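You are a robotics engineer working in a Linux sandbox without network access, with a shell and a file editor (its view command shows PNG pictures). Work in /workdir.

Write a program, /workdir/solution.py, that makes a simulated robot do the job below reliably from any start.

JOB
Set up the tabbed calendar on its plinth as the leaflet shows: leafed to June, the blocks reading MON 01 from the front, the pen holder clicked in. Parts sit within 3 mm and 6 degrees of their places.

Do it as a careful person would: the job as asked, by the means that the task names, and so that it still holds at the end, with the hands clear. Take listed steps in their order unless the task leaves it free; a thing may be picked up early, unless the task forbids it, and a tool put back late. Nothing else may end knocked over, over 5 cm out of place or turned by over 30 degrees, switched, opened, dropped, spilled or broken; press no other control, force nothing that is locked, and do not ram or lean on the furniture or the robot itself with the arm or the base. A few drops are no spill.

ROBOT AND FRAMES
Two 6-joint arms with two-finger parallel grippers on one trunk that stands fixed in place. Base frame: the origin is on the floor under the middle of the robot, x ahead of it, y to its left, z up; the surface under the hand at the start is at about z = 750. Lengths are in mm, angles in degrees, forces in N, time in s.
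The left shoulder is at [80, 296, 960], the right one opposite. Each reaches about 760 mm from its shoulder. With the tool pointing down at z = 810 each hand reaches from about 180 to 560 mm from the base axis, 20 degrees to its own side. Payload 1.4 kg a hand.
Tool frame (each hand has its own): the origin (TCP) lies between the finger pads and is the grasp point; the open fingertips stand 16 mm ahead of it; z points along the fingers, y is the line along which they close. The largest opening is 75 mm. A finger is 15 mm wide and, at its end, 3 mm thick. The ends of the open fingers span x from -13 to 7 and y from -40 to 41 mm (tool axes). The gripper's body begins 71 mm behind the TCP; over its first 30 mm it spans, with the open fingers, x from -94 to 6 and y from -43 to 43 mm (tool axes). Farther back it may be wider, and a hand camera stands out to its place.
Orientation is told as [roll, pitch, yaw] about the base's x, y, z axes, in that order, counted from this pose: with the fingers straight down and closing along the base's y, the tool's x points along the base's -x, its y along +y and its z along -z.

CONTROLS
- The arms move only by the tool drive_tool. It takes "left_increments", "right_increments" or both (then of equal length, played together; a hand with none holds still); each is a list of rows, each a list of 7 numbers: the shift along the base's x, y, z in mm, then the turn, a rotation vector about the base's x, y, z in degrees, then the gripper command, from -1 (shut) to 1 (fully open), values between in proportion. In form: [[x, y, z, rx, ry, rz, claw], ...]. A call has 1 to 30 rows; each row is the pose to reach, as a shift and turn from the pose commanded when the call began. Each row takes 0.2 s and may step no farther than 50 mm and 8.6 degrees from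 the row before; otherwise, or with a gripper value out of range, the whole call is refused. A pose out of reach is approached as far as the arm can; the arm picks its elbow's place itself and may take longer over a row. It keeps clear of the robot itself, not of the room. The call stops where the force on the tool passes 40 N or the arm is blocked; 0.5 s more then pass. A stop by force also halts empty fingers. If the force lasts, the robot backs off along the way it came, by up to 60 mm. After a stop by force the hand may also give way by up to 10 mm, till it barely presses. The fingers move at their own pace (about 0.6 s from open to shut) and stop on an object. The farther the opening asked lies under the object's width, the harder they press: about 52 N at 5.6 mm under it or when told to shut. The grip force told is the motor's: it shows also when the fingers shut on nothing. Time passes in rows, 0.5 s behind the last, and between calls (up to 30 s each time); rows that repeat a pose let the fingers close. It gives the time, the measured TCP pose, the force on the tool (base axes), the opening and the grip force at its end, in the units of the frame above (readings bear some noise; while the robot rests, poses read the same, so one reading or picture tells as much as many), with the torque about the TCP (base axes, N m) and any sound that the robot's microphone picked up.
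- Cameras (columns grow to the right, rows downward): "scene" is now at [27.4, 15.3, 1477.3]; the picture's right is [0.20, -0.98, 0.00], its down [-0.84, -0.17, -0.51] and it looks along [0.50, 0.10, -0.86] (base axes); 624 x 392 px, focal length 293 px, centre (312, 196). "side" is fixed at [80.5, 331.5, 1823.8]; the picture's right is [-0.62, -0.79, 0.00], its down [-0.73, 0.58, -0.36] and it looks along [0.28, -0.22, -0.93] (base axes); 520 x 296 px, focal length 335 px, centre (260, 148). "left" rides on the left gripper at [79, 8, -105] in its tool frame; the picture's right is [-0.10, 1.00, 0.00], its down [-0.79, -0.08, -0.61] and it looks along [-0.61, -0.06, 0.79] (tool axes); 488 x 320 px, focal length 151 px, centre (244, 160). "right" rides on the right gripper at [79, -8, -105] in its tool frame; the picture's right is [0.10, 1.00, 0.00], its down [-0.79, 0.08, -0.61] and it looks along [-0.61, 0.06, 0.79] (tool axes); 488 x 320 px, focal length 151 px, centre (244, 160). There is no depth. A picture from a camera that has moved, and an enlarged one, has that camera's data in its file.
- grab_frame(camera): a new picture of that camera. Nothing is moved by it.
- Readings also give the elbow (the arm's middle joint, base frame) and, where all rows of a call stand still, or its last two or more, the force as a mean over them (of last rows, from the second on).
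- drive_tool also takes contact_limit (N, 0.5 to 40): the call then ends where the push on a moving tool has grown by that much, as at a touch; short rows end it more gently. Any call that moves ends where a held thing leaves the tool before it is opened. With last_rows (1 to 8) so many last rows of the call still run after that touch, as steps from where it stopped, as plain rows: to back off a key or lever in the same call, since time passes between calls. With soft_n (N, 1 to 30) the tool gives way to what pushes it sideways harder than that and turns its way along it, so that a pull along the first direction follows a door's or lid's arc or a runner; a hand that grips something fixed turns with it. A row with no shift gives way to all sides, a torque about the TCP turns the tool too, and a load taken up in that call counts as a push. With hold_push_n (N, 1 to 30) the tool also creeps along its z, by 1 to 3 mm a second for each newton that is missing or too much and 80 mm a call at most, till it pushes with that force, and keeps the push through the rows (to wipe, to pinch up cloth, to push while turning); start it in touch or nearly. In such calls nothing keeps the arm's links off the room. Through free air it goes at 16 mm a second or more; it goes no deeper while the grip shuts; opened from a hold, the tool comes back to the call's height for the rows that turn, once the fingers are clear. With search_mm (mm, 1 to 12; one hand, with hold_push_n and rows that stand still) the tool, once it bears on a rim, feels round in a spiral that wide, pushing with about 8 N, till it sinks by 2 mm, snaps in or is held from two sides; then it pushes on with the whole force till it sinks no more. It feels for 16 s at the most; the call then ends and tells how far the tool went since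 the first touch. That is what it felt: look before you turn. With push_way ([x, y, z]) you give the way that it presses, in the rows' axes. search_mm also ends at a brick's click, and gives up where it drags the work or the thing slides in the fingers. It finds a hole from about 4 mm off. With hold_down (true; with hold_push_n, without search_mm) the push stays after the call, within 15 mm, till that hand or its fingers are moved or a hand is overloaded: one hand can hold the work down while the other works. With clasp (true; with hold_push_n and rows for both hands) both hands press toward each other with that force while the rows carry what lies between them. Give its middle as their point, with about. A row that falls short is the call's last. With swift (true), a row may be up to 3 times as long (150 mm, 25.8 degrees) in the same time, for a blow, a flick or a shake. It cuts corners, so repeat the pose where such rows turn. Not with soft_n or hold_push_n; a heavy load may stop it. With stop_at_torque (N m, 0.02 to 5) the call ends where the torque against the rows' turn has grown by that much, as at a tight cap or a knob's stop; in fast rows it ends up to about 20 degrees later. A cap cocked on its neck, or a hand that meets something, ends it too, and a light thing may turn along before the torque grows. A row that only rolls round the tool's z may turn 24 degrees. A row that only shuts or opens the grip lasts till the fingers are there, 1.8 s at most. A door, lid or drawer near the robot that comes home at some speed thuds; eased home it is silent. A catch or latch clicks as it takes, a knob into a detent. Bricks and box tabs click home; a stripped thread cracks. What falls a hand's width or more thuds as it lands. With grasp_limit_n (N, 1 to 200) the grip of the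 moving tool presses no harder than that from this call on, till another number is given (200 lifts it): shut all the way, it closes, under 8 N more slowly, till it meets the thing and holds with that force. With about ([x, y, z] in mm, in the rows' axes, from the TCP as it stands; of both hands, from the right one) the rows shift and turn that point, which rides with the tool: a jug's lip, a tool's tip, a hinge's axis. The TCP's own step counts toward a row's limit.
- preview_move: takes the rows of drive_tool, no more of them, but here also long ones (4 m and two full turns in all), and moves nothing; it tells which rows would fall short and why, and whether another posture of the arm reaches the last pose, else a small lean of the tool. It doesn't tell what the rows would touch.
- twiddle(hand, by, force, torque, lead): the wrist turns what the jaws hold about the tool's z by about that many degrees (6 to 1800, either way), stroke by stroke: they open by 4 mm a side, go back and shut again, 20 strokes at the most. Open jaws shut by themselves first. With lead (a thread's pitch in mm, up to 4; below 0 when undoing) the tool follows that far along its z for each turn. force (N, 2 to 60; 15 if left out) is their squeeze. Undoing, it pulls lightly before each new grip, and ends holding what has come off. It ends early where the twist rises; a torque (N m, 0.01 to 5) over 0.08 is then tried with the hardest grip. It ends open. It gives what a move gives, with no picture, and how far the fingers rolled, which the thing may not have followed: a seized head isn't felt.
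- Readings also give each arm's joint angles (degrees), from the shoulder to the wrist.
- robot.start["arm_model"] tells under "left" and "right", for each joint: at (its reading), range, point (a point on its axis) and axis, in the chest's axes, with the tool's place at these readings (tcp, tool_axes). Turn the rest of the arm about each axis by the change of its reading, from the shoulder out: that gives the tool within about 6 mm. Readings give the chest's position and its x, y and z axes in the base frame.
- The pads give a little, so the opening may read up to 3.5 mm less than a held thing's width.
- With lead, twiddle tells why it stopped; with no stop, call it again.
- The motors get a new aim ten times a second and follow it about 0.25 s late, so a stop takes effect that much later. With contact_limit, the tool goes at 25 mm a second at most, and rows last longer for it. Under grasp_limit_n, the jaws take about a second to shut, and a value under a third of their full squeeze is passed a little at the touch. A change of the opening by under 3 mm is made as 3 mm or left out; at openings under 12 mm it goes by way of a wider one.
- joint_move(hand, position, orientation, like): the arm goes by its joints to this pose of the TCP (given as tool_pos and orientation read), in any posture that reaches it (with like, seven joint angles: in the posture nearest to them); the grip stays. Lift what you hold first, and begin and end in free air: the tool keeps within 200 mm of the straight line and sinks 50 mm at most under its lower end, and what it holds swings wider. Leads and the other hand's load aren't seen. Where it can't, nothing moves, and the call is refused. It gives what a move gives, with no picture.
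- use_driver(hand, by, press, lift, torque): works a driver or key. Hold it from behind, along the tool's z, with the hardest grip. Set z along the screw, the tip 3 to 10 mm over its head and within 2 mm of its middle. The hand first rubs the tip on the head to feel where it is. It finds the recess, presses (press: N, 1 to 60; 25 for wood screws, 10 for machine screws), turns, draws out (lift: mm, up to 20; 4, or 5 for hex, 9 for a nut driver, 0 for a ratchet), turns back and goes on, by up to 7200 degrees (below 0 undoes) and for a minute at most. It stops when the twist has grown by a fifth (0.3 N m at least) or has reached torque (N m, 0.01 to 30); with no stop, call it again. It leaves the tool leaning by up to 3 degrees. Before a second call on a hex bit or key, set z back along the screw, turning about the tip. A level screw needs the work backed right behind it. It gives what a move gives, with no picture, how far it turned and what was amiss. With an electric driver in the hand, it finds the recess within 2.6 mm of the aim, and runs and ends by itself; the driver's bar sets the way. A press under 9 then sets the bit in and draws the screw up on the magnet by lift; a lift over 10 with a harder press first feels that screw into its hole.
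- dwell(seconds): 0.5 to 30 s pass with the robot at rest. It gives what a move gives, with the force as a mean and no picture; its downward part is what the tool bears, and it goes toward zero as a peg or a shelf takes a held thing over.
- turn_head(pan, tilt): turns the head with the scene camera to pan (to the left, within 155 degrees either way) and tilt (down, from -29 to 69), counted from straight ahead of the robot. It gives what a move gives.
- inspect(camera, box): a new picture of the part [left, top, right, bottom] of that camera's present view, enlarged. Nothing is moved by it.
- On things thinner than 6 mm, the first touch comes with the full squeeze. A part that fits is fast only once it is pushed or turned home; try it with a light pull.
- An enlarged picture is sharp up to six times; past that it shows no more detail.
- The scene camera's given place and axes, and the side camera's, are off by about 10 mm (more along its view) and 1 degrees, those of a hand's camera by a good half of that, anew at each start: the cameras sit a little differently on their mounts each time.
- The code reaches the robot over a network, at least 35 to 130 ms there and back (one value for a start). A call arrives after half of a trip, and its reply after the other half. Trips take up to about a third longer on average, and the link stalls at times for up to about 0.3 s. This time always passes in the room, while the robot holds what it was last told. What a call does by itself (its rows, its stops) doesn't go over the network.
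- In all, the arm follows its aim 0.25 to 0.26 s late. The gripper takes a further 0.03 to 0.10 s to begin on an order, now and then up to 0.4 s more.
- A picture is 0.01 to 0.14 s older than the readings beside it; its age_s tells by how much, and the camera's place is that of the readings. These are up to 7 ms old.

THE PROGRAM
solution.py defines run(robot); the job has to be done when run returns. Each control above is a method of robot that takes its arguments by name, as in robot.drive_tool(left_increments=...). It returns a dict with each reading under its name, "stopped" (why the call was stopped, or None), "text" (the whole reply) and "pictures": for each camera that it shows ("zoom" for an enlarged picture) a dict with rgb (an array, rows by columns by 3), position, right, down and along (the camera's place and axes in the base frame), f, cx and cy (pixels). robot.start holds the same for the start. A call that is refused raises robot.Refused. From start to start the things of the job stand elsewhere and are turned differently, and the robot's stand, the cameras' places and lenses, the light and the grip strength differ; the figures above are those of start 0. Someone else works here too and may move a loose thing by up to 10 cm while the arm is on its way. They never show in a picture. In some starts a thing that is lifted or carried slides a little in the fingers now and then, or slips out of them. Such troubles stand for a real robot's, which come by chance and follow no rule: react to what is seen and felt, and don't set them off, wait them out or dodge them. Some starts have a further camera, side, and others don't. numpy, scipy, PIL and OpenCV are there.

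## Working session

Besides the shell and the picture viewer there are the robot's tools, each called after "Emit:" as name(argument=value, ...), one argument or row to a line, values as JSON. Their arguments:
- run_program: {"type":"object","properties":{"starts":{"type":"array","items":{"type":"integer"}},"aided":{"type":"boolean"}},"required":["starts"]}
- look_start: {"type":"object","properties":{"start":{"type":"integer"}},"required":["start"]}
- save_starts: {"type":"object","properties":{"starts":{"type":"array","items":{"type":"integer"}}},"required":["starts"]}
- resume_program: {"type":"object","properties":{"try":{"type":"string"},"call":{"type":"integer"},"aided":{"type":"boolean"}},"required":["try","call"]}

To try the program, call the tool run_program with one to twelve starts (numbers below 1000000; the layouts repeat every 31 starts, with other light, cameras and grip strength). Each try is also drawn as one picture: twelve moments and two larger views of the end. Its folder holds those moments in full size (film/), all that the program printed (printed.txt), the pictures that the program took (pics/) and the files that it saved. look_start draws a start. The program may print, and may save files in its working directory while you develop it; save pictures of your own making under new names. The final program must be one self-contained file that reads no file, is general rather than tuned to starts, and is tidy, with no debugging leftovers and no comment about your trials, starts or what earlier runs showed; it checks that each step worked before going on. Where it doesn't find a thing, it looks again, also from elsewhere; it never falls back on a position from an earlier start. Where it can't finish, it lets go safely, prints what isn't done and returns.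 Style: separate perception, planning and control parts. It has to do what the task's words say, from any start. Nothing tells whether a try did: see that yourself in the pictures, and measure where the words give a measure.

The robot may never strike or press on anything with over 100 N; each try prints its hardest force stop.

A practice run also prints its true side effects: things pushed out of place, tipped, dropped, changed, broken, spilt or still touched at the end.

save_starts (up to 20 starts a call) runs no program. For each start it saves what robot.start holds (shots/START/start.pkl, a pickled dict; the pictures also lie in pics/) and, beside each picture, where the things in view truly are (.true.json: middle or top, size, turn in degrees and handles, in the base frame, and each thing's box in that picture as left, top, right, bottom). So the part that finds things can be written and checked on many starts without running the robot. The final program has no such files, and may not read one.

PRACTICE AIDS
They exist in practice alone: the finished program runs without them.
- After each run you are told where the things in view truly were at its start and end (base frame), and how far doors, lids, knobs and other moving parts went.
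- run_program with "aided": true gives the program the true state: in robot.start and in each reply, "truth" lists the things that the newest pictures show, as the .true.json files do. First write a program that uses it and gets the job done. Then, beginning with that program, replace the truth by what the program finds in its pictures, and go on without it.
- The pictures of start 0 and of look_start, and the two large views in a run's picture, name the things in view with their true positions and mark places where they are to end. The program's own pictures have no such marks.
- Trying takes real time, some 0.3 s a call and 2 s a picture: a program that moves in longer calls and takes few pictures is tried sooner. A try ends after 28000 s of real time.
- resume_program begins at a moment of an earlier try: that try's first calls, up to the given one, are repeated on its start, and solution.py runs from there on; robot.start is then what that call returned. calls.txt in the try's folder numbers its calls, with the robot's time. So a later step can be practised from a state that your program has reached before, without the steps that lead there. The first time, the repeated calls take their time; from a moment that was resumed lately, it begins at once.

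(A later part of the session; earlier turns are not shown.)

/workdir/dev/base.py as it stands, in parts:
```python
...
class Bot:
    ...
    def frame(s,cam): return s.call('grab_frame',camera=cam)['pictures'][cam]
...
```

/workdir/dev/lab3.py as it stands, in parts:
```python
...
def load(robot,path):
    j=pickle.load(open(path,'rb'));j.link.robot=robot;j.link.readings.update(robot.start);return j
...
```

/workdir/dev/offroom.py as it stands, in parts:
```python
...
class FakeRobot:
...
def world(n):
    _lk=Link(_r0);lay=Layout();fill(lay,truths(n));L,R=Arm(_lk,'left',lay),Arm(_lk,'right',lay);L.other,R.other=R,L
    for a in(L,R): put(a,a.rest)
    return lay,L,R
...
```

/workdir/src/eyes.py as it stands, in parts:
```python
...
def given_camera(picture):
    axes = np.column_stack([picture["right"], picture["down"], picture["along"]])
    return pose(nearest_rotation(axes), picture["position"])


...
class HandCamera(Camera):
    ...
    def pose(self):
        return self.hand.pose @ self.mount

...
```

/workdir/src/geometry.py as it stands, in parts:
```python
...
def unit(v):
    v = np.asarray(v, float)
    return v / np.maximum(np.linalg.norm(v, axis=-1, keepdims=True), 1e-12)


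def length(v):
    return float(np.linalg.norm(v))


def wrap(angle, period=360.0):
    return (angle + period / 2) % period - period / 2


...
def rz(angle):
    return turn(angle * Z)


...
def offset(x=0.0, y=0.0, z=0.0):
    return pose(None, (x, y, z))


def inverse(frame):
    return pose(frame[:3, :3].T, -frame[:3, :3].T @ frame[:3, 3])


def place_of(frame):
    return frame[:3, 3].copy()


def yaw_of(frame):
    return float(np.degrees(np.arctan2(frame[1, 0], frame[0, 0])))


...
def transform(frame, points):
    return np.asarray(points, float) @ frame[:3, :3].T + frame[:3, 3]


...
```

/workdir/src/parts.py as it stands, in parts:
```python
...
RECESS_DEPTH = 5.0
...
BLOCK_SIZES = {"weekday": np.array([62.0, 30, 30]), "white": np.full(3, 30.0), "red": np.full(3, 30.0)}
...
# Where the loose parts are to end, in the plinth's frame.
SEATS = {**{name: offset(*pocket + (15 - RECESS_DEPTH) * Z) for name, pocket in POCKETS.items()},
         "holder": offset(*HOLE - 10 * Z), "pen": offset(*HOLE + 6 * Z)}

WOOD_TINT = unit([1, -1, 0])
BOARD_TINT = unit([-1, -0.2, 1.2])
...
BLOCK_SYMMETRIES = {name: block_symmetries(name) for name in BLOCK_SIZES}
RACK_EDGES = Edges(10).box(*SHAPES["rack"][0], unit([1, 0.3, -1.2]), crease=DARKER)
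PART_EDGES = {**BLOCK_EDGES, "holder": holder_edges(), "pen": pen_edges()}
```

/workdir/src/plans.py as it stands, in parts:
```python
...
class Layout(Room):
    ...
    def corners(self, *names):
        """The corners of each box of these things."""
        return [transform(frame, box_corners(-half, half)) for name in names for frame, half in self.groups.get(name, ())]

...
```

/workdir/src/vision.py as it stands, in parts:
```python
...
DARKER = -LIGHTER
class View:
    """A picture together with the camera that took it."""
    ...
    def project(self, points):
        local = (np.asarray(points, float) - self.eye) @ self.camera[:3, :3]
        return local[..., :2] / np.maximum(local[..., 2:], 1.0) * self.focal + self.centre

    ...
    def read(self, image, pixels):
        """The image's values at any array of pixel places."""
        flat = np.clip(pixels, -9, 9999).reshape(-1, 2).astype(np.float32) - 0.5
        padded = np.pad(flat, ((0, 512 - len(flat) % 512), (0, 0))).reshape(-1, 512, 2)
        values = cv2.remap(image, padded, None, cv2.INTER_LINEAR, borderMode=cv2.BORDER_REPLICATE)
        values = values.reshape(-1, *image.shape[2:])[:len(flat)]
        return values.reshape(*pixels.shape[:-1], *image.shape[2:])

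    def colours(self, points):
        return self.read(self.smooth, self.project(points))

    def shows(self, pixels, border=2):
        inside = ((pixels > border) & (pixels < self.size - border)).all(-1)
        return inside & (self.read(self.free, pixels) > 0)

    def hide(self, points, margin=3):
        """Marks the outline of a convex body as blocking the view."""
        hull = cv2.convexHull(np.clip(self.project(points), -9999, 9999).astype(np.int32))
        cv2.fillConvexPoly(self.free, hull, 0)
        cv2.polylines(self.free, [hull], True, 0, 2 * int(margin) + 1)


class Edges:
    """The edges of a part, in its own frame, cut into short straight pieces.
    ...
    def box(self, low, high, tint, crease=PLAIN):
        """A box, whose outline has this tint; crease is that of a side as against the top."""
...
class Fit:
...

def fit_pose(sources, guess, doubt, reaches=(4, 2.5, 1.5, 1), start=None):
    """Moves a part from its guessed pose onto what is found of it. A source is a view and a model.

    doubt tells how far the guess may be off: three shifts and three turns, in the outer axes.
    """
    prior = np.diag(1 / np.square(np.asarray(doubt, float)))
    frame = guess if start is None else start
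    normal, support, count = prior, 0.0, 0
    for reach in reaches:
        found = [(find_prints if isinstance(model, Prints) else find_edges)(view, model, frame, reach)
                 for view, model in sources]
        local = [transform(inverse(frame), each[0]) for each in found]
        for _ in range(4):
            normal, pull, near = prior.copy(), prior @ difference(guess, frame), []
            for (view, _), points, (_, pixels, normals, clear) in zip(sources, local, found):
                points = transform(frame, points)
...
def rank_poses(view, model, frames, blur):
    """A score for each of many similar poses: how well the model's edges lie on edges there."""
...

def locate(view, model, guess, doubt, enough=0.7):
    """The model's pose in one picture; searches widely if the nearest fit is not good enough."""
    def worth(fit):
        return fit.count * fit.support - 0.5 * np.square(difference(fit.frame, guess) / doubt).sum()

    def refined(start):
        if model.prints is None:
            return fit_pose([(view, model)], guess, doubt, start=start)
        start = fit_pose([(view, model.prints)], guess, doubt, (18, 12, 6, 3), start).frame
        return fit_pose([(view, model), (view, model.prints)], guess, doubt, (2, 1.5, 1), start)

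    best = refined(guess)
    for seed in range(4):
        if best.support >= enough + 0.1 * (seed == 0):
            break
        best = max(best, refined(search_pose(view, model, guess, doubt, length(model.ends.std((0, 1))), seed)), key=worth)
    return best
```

View /tmp/a.png

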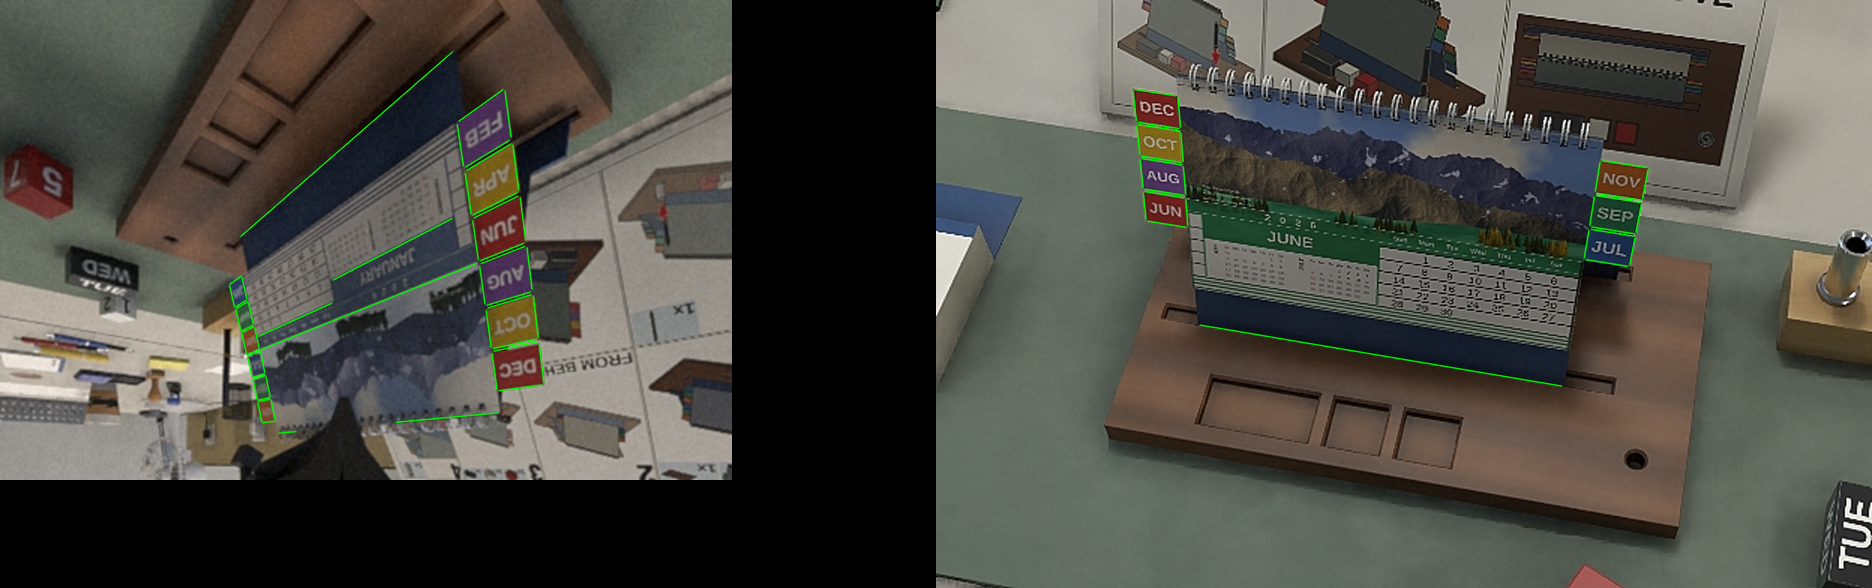

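```bash
cd /workdir; python3 - <<'E'
p='src/vision.py';s=open(p).read()
s=s.replace('''    def refined(start):
        if model.prints is None:
            return fit_pose([(view, model)], guess, doubt, start=start)
''','''    def refined(start):
        if model.prints is None:
            return max((fit_pose([(view, model)], guess, doubt, reaches, start) for reaches in ((4, 2.5, 1.5, 1), (1.5, 1.5, 1))), key=worth)
''')
s=s.replace("def fit_pose(sources, guess, doubt, reaches=(4, 2.5, 1.5, 1), start=None):","def fit_pose(sources, guess, doubt, reaches, start):").replace("    frame = guess if start is None else start\n","    frame = start\n")
s=s.replace('''def locate(view''','''def sweep_poses(view, model, guess, reach, yaws):
    """For each of these turns about the vertical, the best pose within reach (mm) of the guess; the best first."""
    steps = np.linspace(-reach, reach, 11)
    ranked = []
    for yaw in yaws:
        frames = [pose(rz(yaw) @ guess[:3, :3], place_of(guess) + [x, y, 0]) for x in steps for y in steps]
        scores = rank_poses(view, model, frames, 0.11 * reach)
        ranked.append((scores.max(), frames[scores.argmax()]))
    return [frame for _, frame in sorted(ranked, key=lambda each: -each[0])]


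def locate(view''')
s+='''

def tones_of(colours, white):
    """Redness, blueness and brightness, as logarithms and as against this white."""
    logs = np.log((colours + 1) / white)
    return np.stack([logs[..., 0] - logs[..., 1], logs[..., 2] - logs[..., 1], logs.mean(-1)], -1)


class Patch:
    """A level rectangle of one tone by which a thing can be told, in the thing's frame."""

    STEP = 3.0
    GRID = np.stack(np.meshgrid(np.arange(120, 820, STEP), np.arange(-700, 800, STEP), [0], indexing="ij"), -1)[:, :, 0]

    def __init__(self, middle, size, tone, leeway):
        self.middle, self.size, self.tone, self.leeway = (np.array(each, float) for each in (middle, size, tone, leeway))

    def likeness(self, view, points, white):
        misfit = (tones_of(view.colours(points), white) - self.tone) / self.leeway
        return np.float32(np.exp(-0.5 * np.square(misfit).sum(-1)) * view.shows(view.project(points)))

    def kernel(self, yaw):
        """Weights that add up the patch and take off a band round it."""
        steps = np.arange(-(half := int(length(self.size) / 2 / self.STEP) + 6), half + 1) * self.STEP
        local = np.stack(np.meshgrid(steps, steps, indexing="ij"), -1) @ rz(yaw)[:2, :2]
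        beyond = (np.abs(local) - self.size / 2).max(-1)
        inner, band = beyond < 0, (beyond > 2) & (beyond < 14)
        return np.float32(inner / inner.sum() - 0.7 * band / band.sum())

    def spots(self, view, height, white, allowed, count):
        """The likeliest poses of the thing if it stands at this height, at places that are allowed."""
        points = self.GRID + (height + self.middle[2]) * Z
        likeness = self.likeness(view, points, white)
        yaws = np.arange(0, 180, np.clip(900 / self.size[0], 3, 30))
        scores = np.array([cv2.filter2D(likeness, -1, self.kernel(yaw), borderType=cv2.BORDER_CONSTANT) for yaw in yaws])
        best = scores.max(0) * allowed(points)
        for _ in range(count):
            at = np.unravel_index(best.argmax(), best.shape)
            if best[at] < 0.04:
                return
            yield pose(rz(yaws[scores[:, at[0], at[1]].argmax()]), points[at])
            best[np.linalg.norm(points - points[at], axis=-1) < max(0.8 * self.size[1], 24)] = 0
'''
open(p,'w').write(s)
p='src/parts.py';s=open(p).read()
s=s.replace('''WOOD_TINT =''','''PAD_LOW, PAD_HIGH = np.array([-430.0, -160, -5]), np.array([430.0, 160, 0])
PATCHES = {"pad": Patch([0, 0, 0], [860, 320], [-0.135, -0.045, -0.55], [0.06, 0.07, 0.3]),
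           "plinth": Patch([0, 0, 0], [325, 180], [0.23, -0.15, -0.7], [0.08, 0.09, 0.35]),
           "calendar": Patch([0, -155, 0], [218, 33], [-0.35, 0.45, -0.8], [0.14, 0.14, 0.3]),
           "rack": Patch([0, 0, 26], [110, 54], [0.19, -0.34, -0.45], [0.08, 0.1, 0.35]),
           "weekday": Patch([0, 0, 7], [62, 36], [-0.05, 0, -1.5], [0.15, 0.15, 0.45]),
           "white": Patch([0, 0, 15], [28, 28], [-0.03, 0.045, 0.25], [0.05, 0.05, 0.14]),
           "red": Patch([0, 0, 8], [32, 32], [0.9, 0, -0.8], [0.25, 0.15, 0.4])}

WOOD_TINT =''')
s=s.replace("RACK_EDGES =","PAD_EDGES = Edges(25).box(PAD_LOW, PAD_HIGH, unit([-1, -0.7, -0.9]), crease=DARKER)\nRACK_EDGES =")
s=s.replace("offset(*pocket + (15 - RECESS_DEPTH) * Z)","offset(*pocket + 9.3 * Z)")
open(p,'w').write(s)
E
cat > /tmp/sp.py <<'E'
from offroom import *
import time
H={'pad':755,'plinth':773,'calendar':797,'rack':755,'weekday':770,'white':770,'red':770}
for n in range(20):
    lay,L,R=world(n);p=FakeRobot(n).start['pictures']['scene'];v=View(p,given_camera(p));t=time.time()
    ts=json.load(open(f'shots/{n}/pics/000_scene.true.json'))['things']
    d=[(np.array(t['box']).reshape(2,2).mean(0)-v.project(np.array(t['centre'],float))) for t in ts if 'box' in t and t['name'] in('date cube','weekday block','pen holder')]
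    v.centre=v.centre+np.mean(d,0)
    g=Patch.GRID[::2,::2]+755*Z;c=v.colours(g)[v.shows(v.project(g))];lum=c.sum(1);lo,hi=np.percentile(lum,[80,96]);white=np.median(c[(lum>lo)&(lum<hi)],0)
    out=[]
    for k,P in PATCHES.items():
        if k not in lay.poses: continue
        ok=lambda pts:(np.abs(transform(inverse(lay['pad']),pts)[...,:2]-[20,20])<[500,215]).all(-1)
        if k in BLOCK_SIZES and k=='weekday':
            for c in lay.corners('calendar','rack','pen','leaflet'): v.hide(c,1)
        S=list(P.spots(v,H[k],white,ok,6));T=lay[k]@offset(*P.middle)
        e=[length((place_of(s)-place_of(T))[:2]) for s in S];i=next((i for i,x in enumerate(e) if x<25),int(np.argmin(e))) if e else -1
        out.append(f"{k[:4]} #{i} {e[i]:.0f}mm"+(f" {wrap(yaw_of(S[i])-yaw_of(T),180):.0f}°" if k not in('white','red') else '') if e else k+' none')
    print(n,' | '.join(out),f'{time.time()-t:.1f}s')
E
./py /tmp/sp.py
```

```text
0 pad #0 9mm 0° | plin #0 5mm 0° | cale #0 8mm 1° | rack #0 4mm 8° | week #0 440mm 3° | whit #0 4mm | red #0 4mm 1.7s
1 pad #0 6mm 0° | plin #0 4mm 1° | cale #0 24mm 1° | rack #0 4mm 0° | week #4 18mm -11° | whit #0 2mm | red #0 2mm 1.6s
2 pad #0 52mm 9° | plin #0 11mm 1° | cale #0 11mm 1° | rack #0 7mm 0° | week #4 21mm -25° | whit #0 8mm | red #0 5mm 1.6s
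3 pad #0 3mm 0° | plin #0 3mm 0° | cale #0 20mm 1° | rack #0 3mm 0° | week #3 377mm -6° | whit #0 7mm | red #0 1mm 1.6s
4 pad #0 4mm -1° | plin #0 2mm -1° | cale #0 18mm -0° | rack #0 4mm -1° | week #0 19mm -15° | whit #0 0mm | red #0 2mm 1.6s
5 pad #0 9mm 0° | plin #0 9mm 0° | cale #0 8mm 1° | rack #0 1mm 0° | week #4 15mm -11° | whit #5 20mm | red #0 4mm 1.6s
6 pad #0 4mm 0° | plin #0 1mm 0° | cale #0 21mm 1° | rack #0 2mm 0° | week #2 18mm -25° | whit #0 4mm | red #0 2mm 1.5s
7 pad #0 6mm 0° | plin #0 3mm 0° | cale #0 20mm 1° | rack #0 1mm 0° | week #4 340mm 7° | whit #0 1mm | red #0 1mm 1.5s
8 pad #0 3mm 0° | plin #0 2mm 0° | cale #0 14mm 1° | rack #0 2mm 0° | week #1 402mm 82° | whit #0 1mm | red #0 2mm 1.5s
9 pad #0 4mm 0° | plin #0 2mm 0° | cale #0 7mm 1° | rack #0 2mm 0° | week #4 347mm 41° | whit #0 3mm | red #0 1mm 1.5s
10 pad #0 4mm 0° | plin #0 6mm 0° | cale #0 19mm 1° | rack #0 5mm 0° | week #0 19mm -6° | whit #0 4mm | red #0 2mm 1.5s
11 pad #0 131mm 18° | plin #0 4mm 0° | cale #1 2mm 1° | rack #0 5mm 0° | week #2 439mm -86° | whit #0 1mm | red #0 3mm 1.5s
12 pad #0 95mm 13° | plin #0 4mm 1° | cale #2 7mm 2° | rack #0 11mm 1° | week #2 20mm -24° | whit #0 19mm | red #0 1mm 1.5s
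13 pad #0 1mm 0° | plin #0 3mm 0° | cale #0 16mm 1° | rack #0 4mm 0° | week #5 373mm -11° | whit #0 1mm | red #0 1mm 1.5s
14 pad #0 72mm 9° | plin #0 4mm -3° | cale #0 23mm -3° | rack #0 5mm 0° | week #4 19mm 4° | whit #0 6mm | red #0 2mm 1.6s
15 pad #0 3mm 0° | plin #0 4mm 0° | cale #0 22mm 1° | rack #0 4mm -8° | week #1 18mm -11° | whit #0 2mm | red #0 1mm 2.0s
16 pad #0 4mm 0° | plin #0 8mm -1° | cale #1 12mm -3° | rack #0 5mm 0° | week #4 488mm 5° | whit #0 8mm | red #0 1mm 2.0s
17 pad #0 25mm 1° | plin #0 12mm 4° | cale #0 12mm 2° | rack #0 4mm 1° | week #3 148mm -73° | whit #0 4mm | red #0 3mm 2.0s
18 pad #0 3mm 0° | plin #0 4mm 0° | cale #0 6mm 1° | rack #0 4mm -8° | week #0 18mm -25° | whit #0 6mm | red #0 3mm 2.0s
19 pad #0 2mm 0° | plin #0 15mm -3° | cale #0 10mm 1° | rack #0 2mm 0° | week #1 362mm -1° | whit #0 552mm | red #0 6mm 2.0s
```

```bash
cd /workdir && ls && wc -l *.py dev/*.py && cat geometry.py vision.py
```

```text
dbg
dev
mont.py
pics
py
runs
shots
show
solution.py
src
start0
   12 mont.py
   20 solution.py
   77 dev/base.py
   27 dev/grips.py
   53 dev/kin.py
   48 dev/lab.py
   56 dev/lab2.py
   93 dev/lab3.py
   21 dev/mdl0.py
   42 dev/mock.py
   15 dev/off.py
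   40 dev/offroom.py
   56 dev/util.py
  560 totalcat: geometry.py: No such file or directory
cat: vision.py: No such file or directory
```

```bash
cd /workdir && cat parts.py
```

```text
cat: parts.py: No such file or directory
```

```bash
cd /workdir && cat py solution.py && wc -l src/* && cat src/geometry.py src/vision.py
```

```text
#!/bin/bash
rm -f /tmp/a.png
PYTHONPATH=$PYTHONPATH:/workdir/dev:/workdir/src exec python3 "$@"
import sys; sys.path.insert(0,'/workdir/dev')
from lab3 import *
import lab3
def show(j,k):
    j.head.look(transform(j.layout['plinth'],box_corners([-200,-130,-20],[220,130,60])));T=j.link.readings['truth']
    p=[t for t in T if t['name']=='calendar plinth'][0];P=pose(rz(p['yaw']),np.array(p['centre'])+[0,0,9])
    for t in T:
        if t['name'] in('date cube','weekday block','pen holder','desk pen'): log('  ',k,t['name'],transform(inverse(P),t['centre']),round(wrap(t['yaw']-p['yaw'])),t['tilt'])
def run(robot):
    j=load(robot,'/workdir/runs/034_start13/leafed.pkl')
    try:
        j.layout.note_pad(j.layout['pad'])
        for k in('weekday','white','red'):
            for _ in range(3):
                j.move_block(k);show(j,k)
                if off_seat(k,inverse(j.layout['plinth'])@j.layout[k])[0]<1: break
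        j.park();save(j,'blocks')
        for k in('holder','pen'):
            j.move_rod(k);j.park();show(j,k);save(j,k)
    except Trouble as e: autopsy(j,e)
      0 src/__pycache__
    276 src/arms.py
     76 src/cell.py
     91 src/eyes.py
    115 src/geometry.py
    297 src/job.py
    243 src/parts.py
    256 src/plans.py
    185 src/room.py
    394 src/vision.py
   1933 totalwc: src/__pycache__: Is a directory
```

```bash
cd /workdir && cat src/parts.py
```

```text
from vision import *
# ======================================================================
# The parts: their sizes, and edge models of them
# ======================================================================
PAD_TOP = 755.0
PLINTH_TOP = 773.0

# Plinth frame: origin in the middle of its top, x to its right, y to its back.
PLINTH_LOW, PLINTH_HIGH = np.array([-162.5, -90, -18]), np.array([162.5, 90, 0])
PLINTH_CORNERS = box_corners(PLINTH_LOW, PLINTH_HIGH)
RECESS_DEPTH = 5.0
GROOVES = np.array([[-17.6, -8.1, 0], [-17.6, 72.0, 0]])
GROOVE_SIZE = np.array([268.8, 11.6])
POCKETS = {"weekday": np.array([-79.6, -62.4, 0]), "white": np.array([-22.7, -62.4, 0]),
           "red": np.array([18.3, -62.4, 0])}
HOLE = np.array([134.1, -53.4, 0])

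# Block frames: origin in the middle, z up; the weekday block reads MON from -y.
BLOCK_SIZES = {"weekday": np.array([62.0, 30, 30]), "white": np.full(3, 30.0), "red": np.full(3, 30.0)}

# Calendar frame: origin in the middle of the ring axis, x to the right, y from foot to rings,
# z out of the front page.
HALF_WIDTH, FOOT, PAGE_FOOT = 109.0, -171.4, -138.5
TAB_END, TAB_PITCH, TAB_HEIGHT = 133.0, 21.43, 20.1
EAR_END, EAR_TOP = 128.5, -144.5
FRONT_FACE, BACK_FACE = -1.8, -7.0
HINGE, SPREAD = np.array([0, -8, -4.4]), 27.7
CALENDAR_BOX = ([-TAB_END, FOOT, BACK_FACE], [TAB_END, 7, 5])
BACK_BOARD_BOX = ([-TAB_END, FOOT - HINGE[1], -8], [TAB_END, 0, 1])
BACK_BOARD = offset(*HINGE) @ pose(rx(SPREAD))
STANDING = offset(*GROOVES[0] - [0, 0.2, RECESS_DEPTH]) @ pose(rx(90 - SPREAD / 2)) @ offset(0, -FOOT, 3)
TENT_CORNERS = np.r_[box_corners(*CALENDAR_BOX), transform(BACK_BOARD, box_corners(*BACK_BOARD_BOX))]
JUNE = 5
TAB_COLOURS = np.array([[48, 98, 175], [118, 68, 160], [52, 142, 92],
                        [205, 168, 42], [215, 105, 52], [178, 48, 55]], float)

# Holder, pen and rack frames: origin in the middle of the underside, z up.
SHAPES = {"plinth": [(PLINTH_LOW, PLINTH_HIGH)], "calendar": [CALENDAR_BOX],
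          "riser": [([-80, -140, -45], [80, -25, BACK_FACE - 1])],
          "rack": [([-55, -25, 0], [55, 25, 34])],
          "holder": [([-12, -12, 0], [12, 12, 14]), ([-9, -9, 14], [9, 9, 56])],
          "pen": [([-5, -5, 0], [5, 5, 134])],
          **{name: [(-size / 2, size / 2)] for name, size in BLOCK_SIZES.items()}}

RACK_PLACES = {"holder": offset(-28, 0, 24), "pen": offset(30, 0, 5)}

# Where the loose parts are to end, in the plinth's frame.
SEATS = {**{name: offset(*pocket + 9.3 * Z) for name, pocket in POCKETS.items()},
         "holder": offset(*HOLE - 10 * Z), "pen": offset(*HOLE + 6 * Z)}

PAD_LOW, PAD_HIGH = np.array([-430.0, -160, -5]), np.array([430.0, 160, 0])
PATCHES = {"pad": Patch([0, 0, 0], [860, 320], [-0.135, -0.045, -0.55], [0.06, 0.07, 0.3]),
           "plinth": Patch([0, 0, 0], [325, 180], [0.23, -0.15, -0.7], [0.08, 0.09, 0.35]),
           "calendar": Patch([0, -155, 0], [218, 33], [-0.35, 0.45, -0.8], [0.14, 0.14, 0.3]),
           "rack": Patch([0, 0, 26], [110, 54], [0.19, -0.34, -0.45], [0.08, 0.1, 0.35]),
           "weekday": Patch([0, 0, 7], [62, 36], [-0.05, 0, -1.5], [0.15, 0.15, 0.45]),
           "white": Patch([0, 0, 15], [28, 28], [-0.03, 0.045, 0.25], [0.05, 0.05, 0.14]),
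           "red": Patch([0, 0, 8], [32, 32], [0.9, 0, -0.8], [0.25, 0.15, 0.4])}

WOOD_TINT = unit([1, -1, 0])
BOARD_TINT = unit([-1, -0.2, 1.2])


def chroma(colour):
    return unit(colour - np.mean(colour, -1, keepdims=True))


def add_recess(edges, centre, size):
    """The rim of a rectangular recess, and the foot of each wall that can be seen."""
    corners = centre + np.array([[-1, -1, 0], [1, -1, 0], [1, 1, 0], [-1, 1, 0]]) * np.r_[size, 0] / 2
    for k, wall in enumerate((Y, -X, -Y, X)):
        a, b = corners[k], corners[(k + 1) % 4]
        sunk = 2.2 * wall - 4.7 * Z
        edges.line(a, b, (Z, wall), wall - Z, DARKER, trim=1.5)
        edges.line(a, b, (Z, -wall), wall, DARKER, trim=1.5)
        edges.line(a + sunk, b + sunk, (wall - 0.15 * Z, (size[1 - k % 2] - 2) * Z - 5 * wall), Z, DARKER, trim=2.5)


def plinth_edges(piece):
    edges = Edges(piece).box(PLINTH_LOW, PLINTH_HIGH, WOOD_TINT, crease=DARKER)
    for groove in GROOVES:
        add_recess(edges, groove, GROOVE_SIZE)
    for name, pocket in POCKETS.items():
        add_recess(edges, pocket, BLOCK_SIZES[name][:2] + [3.5, 4.2])
    return edges.add(Edges().ring(-0.8, 5.5, DARKER, count=10), offset(*HOLE))


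def page_height(month, y):
    return 1 + (3.7 - 0.42 * month) * y / PAGE_FOOT


def tab_corners(month):
    """The corners of a month's tab (January is 0) while its leaf lies on the front board."""
    side = 1 - 2 * (month % 2)
    low = PAGE_FOOT + month // 2 * TAB_PITCH
    corners = np.array([[HALF_WIDTH, low, 0], [TAB_END, low, 0],
                        [TAB_END, low + TAB_HEIGHT, 0], [HALF_WIDTH, low + TAB_HEIGHT, 0]]) * [side, 1, 1]
    corners[:, 2] = page_height(month, corners[:, 1])
    return corners


def calendar_edges(first_month=0):
    """The front of the calendar, with the leaves from this month on."""
    edges = Edges(15)
    span = np.array([-X, X]) * HALF_WIDTH
    edges.line(*span + [0, FOOT, FRONT_FACE], (Z, Y), Y, BOARD_TINT)
    edges.line(*span + [0, FOOT, FRONT_FACE], (Z, -Y), Y, BOARD_TINT)
    if first_month == 0:
        edges.rim(span + Z, Z, -Y, LIGHTER)
        edges.rim(span + [0, -74.7, 3.0], Z, Y, LIGHTER)
        edges.rim([[-100, -99.6, 3.7], [-3, -99.6, 3.7]], Z, -Y, LIGHTER)
        edges.rim([[1, -86.0, 3.3], [105, -86.0, 3.3]], Z, -Y, LIGHTER)
    for month in range(first_month, 12):
        corners = tab_corners(month)
        for k in range(4):
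            a, b = corners[k], corners[(k + 1) % 4]
            edges.rim([a, b], Z, unit(corners.mean(0) - (a + b) / 2), chroma(TAB_COLOURS[month % 6]))
    return edges


def tab_square(month):
    corners = tab_corners(month)
    return pose(rx(-1.5), corners.mean(0) + np.sign(corners[0, 0]) * X)


def printed_calendar(view, frame, month):
    """The calendar's front at this month, with the print that a view shows of its tabs and its page."""
    tabs = [tab_square(each) for each in range(month, 12)]
    page = [pose(rx(-1.5), [x, y, page_height(month, y)]) for x in range(-96, 97, 16) for y in range(-126, -15, 15)]
    squares = np.array(tabs + page)
    patterns = flat_pictures(view, frame @ squares, Prints.HALF)
    grain = [cv2.cornerMinEigenVal(pattern.mean(-1), 13)[Prints.HALF, Prints.HALF] for pattern in patterns[len(tabs):]]
    chosen = [*range(len(tabs)), *len(tabs) + np.argsort(grain)[-45:]]
    model = calendar_edges(month)
    model.prints = Prints(squares[chosen], [patterns[k] for k in chosen])
    return model


def tab_shows(view, prints, frame, month):
    """Whether a month's tab, with its colour and its name, lies in front."""
    tab = prints[month:month + 1]
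    likeness = max((found[2] for found in tab.matches(view, frame, 2)), default=0)
    colour = flat_pictures(view, frame @ tab.squares, Prints.HALF)[0].mean((0, 1))
    return likeness > 0.6 and chroma(colour) @ chroma(tab.patterns[0].mean((0, 1))) > 0.85


# Letters as strokes between the points of a 9 x 9 grid. A face is given by its turn from the
# block's top, its text, the height and middle of that text, and each letter's middle and width.
STROKES = {"0": "30 11 04 17 38 58 77 84 71 50 30", "1": "06 48 40,00 80", "2": "06 17 38 58 77 86 75 22 00 80",
           "3": "07 38 58 87 86 54 34,54 83 81 50 30 01", "5": "78 18 04 35 55 84 82 71 50 30 01",
           "7": "08 88 87 54 30", "M": "00 08 18 40 78 88 80", "N": "00 08 80 88", "T": "08 88,48 40",
           "U": "08 03 11 30 50 71 83 88", "E": "88 08 00 80,04 74", "W": "08 20 48 60 88",
           "D": "00 08 48 77 84 71 40 00", "O": "30 11 04 17 38 58 77 84 71 50 30"}
SIDES = [rz(90 * k) @ rx(90) for k in range(4)]
FACES = {"weekday": [(SIDES[0], "MON", 13.6, 2.0, [(-14.7, 13.5), (0.7, 13.7), (15.6, 11.7)]),
                     (np.eye(3), "TUE", 15.6, 2.4, [(-15.4, 13.2), (-0.6, 13.0), (15.1, 12.5)]),
                     (SIDES[2], "WED", 13.6, 2.0, [(-13.7, 18.5), (1.9, 10.7), (14.9, 11.0)])],
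         **{name: [(side, digit, 17.0, 2.2, [(0, 12)]) for side, digit in zip(SIDES, digits)]
            for name, digits in (("white", "0123"), ("red", "1257"))}}
BLOCK_COLOURS = {"weekday": np.array([30.0, 30, 32]), "white": np.array([210.0, 208, 200]), "red": np.array([170.0, 40, 42])}
BLOCK_TINTS = {"weekday": DARKER, "white": PLAIN, "red": chroma(BLOCK_COLOURS["red"])}


def block_lettering(name):
    ink = np.full(3, 25.0 if name == "white" else 210.0) - BLOCK_COLOURS[name]
    squares, patterns = [], []
    for rotation, text, height, level, places in FACES[name]:
        face = np.zeros((8 * 31, 8 * 63), np.float32)
        for letter, (middle, width) in zip(text, places):
            for stroke in STROKES[letter].split(","):
                points = np.array([[int(x), int(y)] for x, y in stroke.split()]) / 8 - 0.5
                points = points * [width - 3, height - 3] + [31.5 + middle, 15.5 + level]
                cv2.polylines(face, [np.int32(8 * points)], False, 1, 24)
        face = cv2.GaussianBlur(cv2.resize(face, (63, 31), interpolation=cv2.INTER_AREA), (0, 0), 0.8)
        for x in (round(middle) for middle, _ in places):
            squares.append(pose(rotation) @ offset(x, 2, 15))
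            patterns.append(np.float32(face[8:27, 22 + x:41 + x, None] * ink))
    return Prints(squares, patterns)


def block_symmetries(name):
    """The turns that leave a block's outline as it is; no turn comes first."""
    turns = sorted(Rotation.create_group("O").as_matrix().round(), key=np.trace, reverse=True)
    return [pose(each) for each in turns if np.allclose(np.abs(each) @ BLOCK_SIZES[name], BLOCK_SIZES[name])]


def locate_block(view, name, guess, doubt):
    """Fits a block's outline and reads from its lettering which way it lies.

    Gives the fit, and how strongly the lettering speaks for it: 0.2 is a clear reading.
    """
    edges, lettering = BLOCK_EDGES[name], BLOCK_LETTERING[name]
    frame = locate(view, edges, guess, doubt).frame
    scores = [sum(max(likeness - 0.55, -0.25) * min(facing / 0.3, 1)
                  for _, _, likeness, facing in lettering.matches(view, frame @ each, 1))
              for each in BLOCK_SYMMETRIES[name]]
    best = int(np.argmax(scores)) if max(scores) > scores[0] + 0.1 and max(scores) > 0.1 else 0
    symmetry = BLOCK_SYMMETRIES[name][best]
    return fit_pose([(view, edges), (view, lettering)], guess @ symmetry, doubt, (1.5, 1), frame @ symmetry), scores[best]


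def holder_edges():
    edges = Edges(8).tube(16, 54, 9.1, PLAIN).ring(55.6, 9.1, PLAIN).ring(53, 6.0, DARKER, count=12)
    return edges.ring(12, 12, PLAIN, facing=X + 0.3 * Z)


def pen_edges():
    edges = Edges(10).tube(12, 59, 4.8, DARKER).tube(66, 126, 5, DARKER).ring(134, 3.3, DARKER, facing=Z - X, count=8)
    for height, side in ((60, Z), (65, -Z)):
        edges.ring(height, 5.1, unit([1, 0.7, 0]), facing=X, side=side, count=12)
    return edges


# Tool frame. The outline of the finger on the +y side, with y counted from its pad.
FINGER_INNER = np.array([[-10.3, 0.8, 13.8], [-18.0, 0.8, 5.8], [-24.5, 0.8, -3.2],
                         [-31.6, 0.8, -15.2], [-39.3, 0.8, -27.2], [-43.0, 0.8, -33.2]])
FINGER_OUTER = np.array([[4.4, 2.5, 14.8], [4.4, 4.0, 6.8], [4.3, 5.9, -3.2], [4.6, 7.5, -13.2],
                         [4.9, 11.5, -23.2], [4.8, 15.8, -33.2], [4.7, 20.1, -43.2]])
FINGER_HULL = np.array([[5, 0, 16], [-11, 0, 16], [5, 3, 16], [5, 8, -13], [5, 28, -60],
                        [5, 0, -60], [-25, 0, -3], [-60, 0, -58], [-60, 28, -60]], float)
FINGERTIP = np.array([-3.0, 0, 16])


def finger_points(points, side, opening):
    return (points + [0, opening / 2, 0]) * [1, side, 1]


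def finger_edges(opening):
    edges = Edges(6)
    for side in (1, -1):
        edges.rim(finger_points(FINGER_INNER, side, opening), [3, 0, -4], side * Y, DARKER, trim=0.3)
        edges.rim(finger_points(FINGER_OUTER, side, opening), [3, 0, -4], -side * Y, DARKER, trim=0.3)
    return edges


PLINTH_EDGES, FINE_PLINTH_EDGES = plinth_edges(14), plinth_edges(7)
CALENDAR_EDGES = calendar_edges(0)
BLOCK_EDGES = {name: Edges(6).box(0.3 - size / 2, size / 2 - 0.3, BLOCK_TINTS[name]) for name, size in BLOCK_SIZES.items()}
BLOCK_LETTERING = {name: block_lettering(name) for name in BLOCK_SIZES}
BLOCK_SYMMETRIES = {name: block_symmetries(name) for name in BLOCK_SIZES}
PAD_EDGES = Edges(25).box(PAD_LOW, PAD_HIGH, unit([-1, -0.7, -0.9]), crease=DARKER)
RACK_EDGES = Edges(10).box(*SHAPES["rack"][0], unit([1, 0.3, -1.2]), crease=DARKER)
PART_EDGES = {**BLOCK_EDGES, "holder": holder_edges(), "pen": pen_edges()}
```

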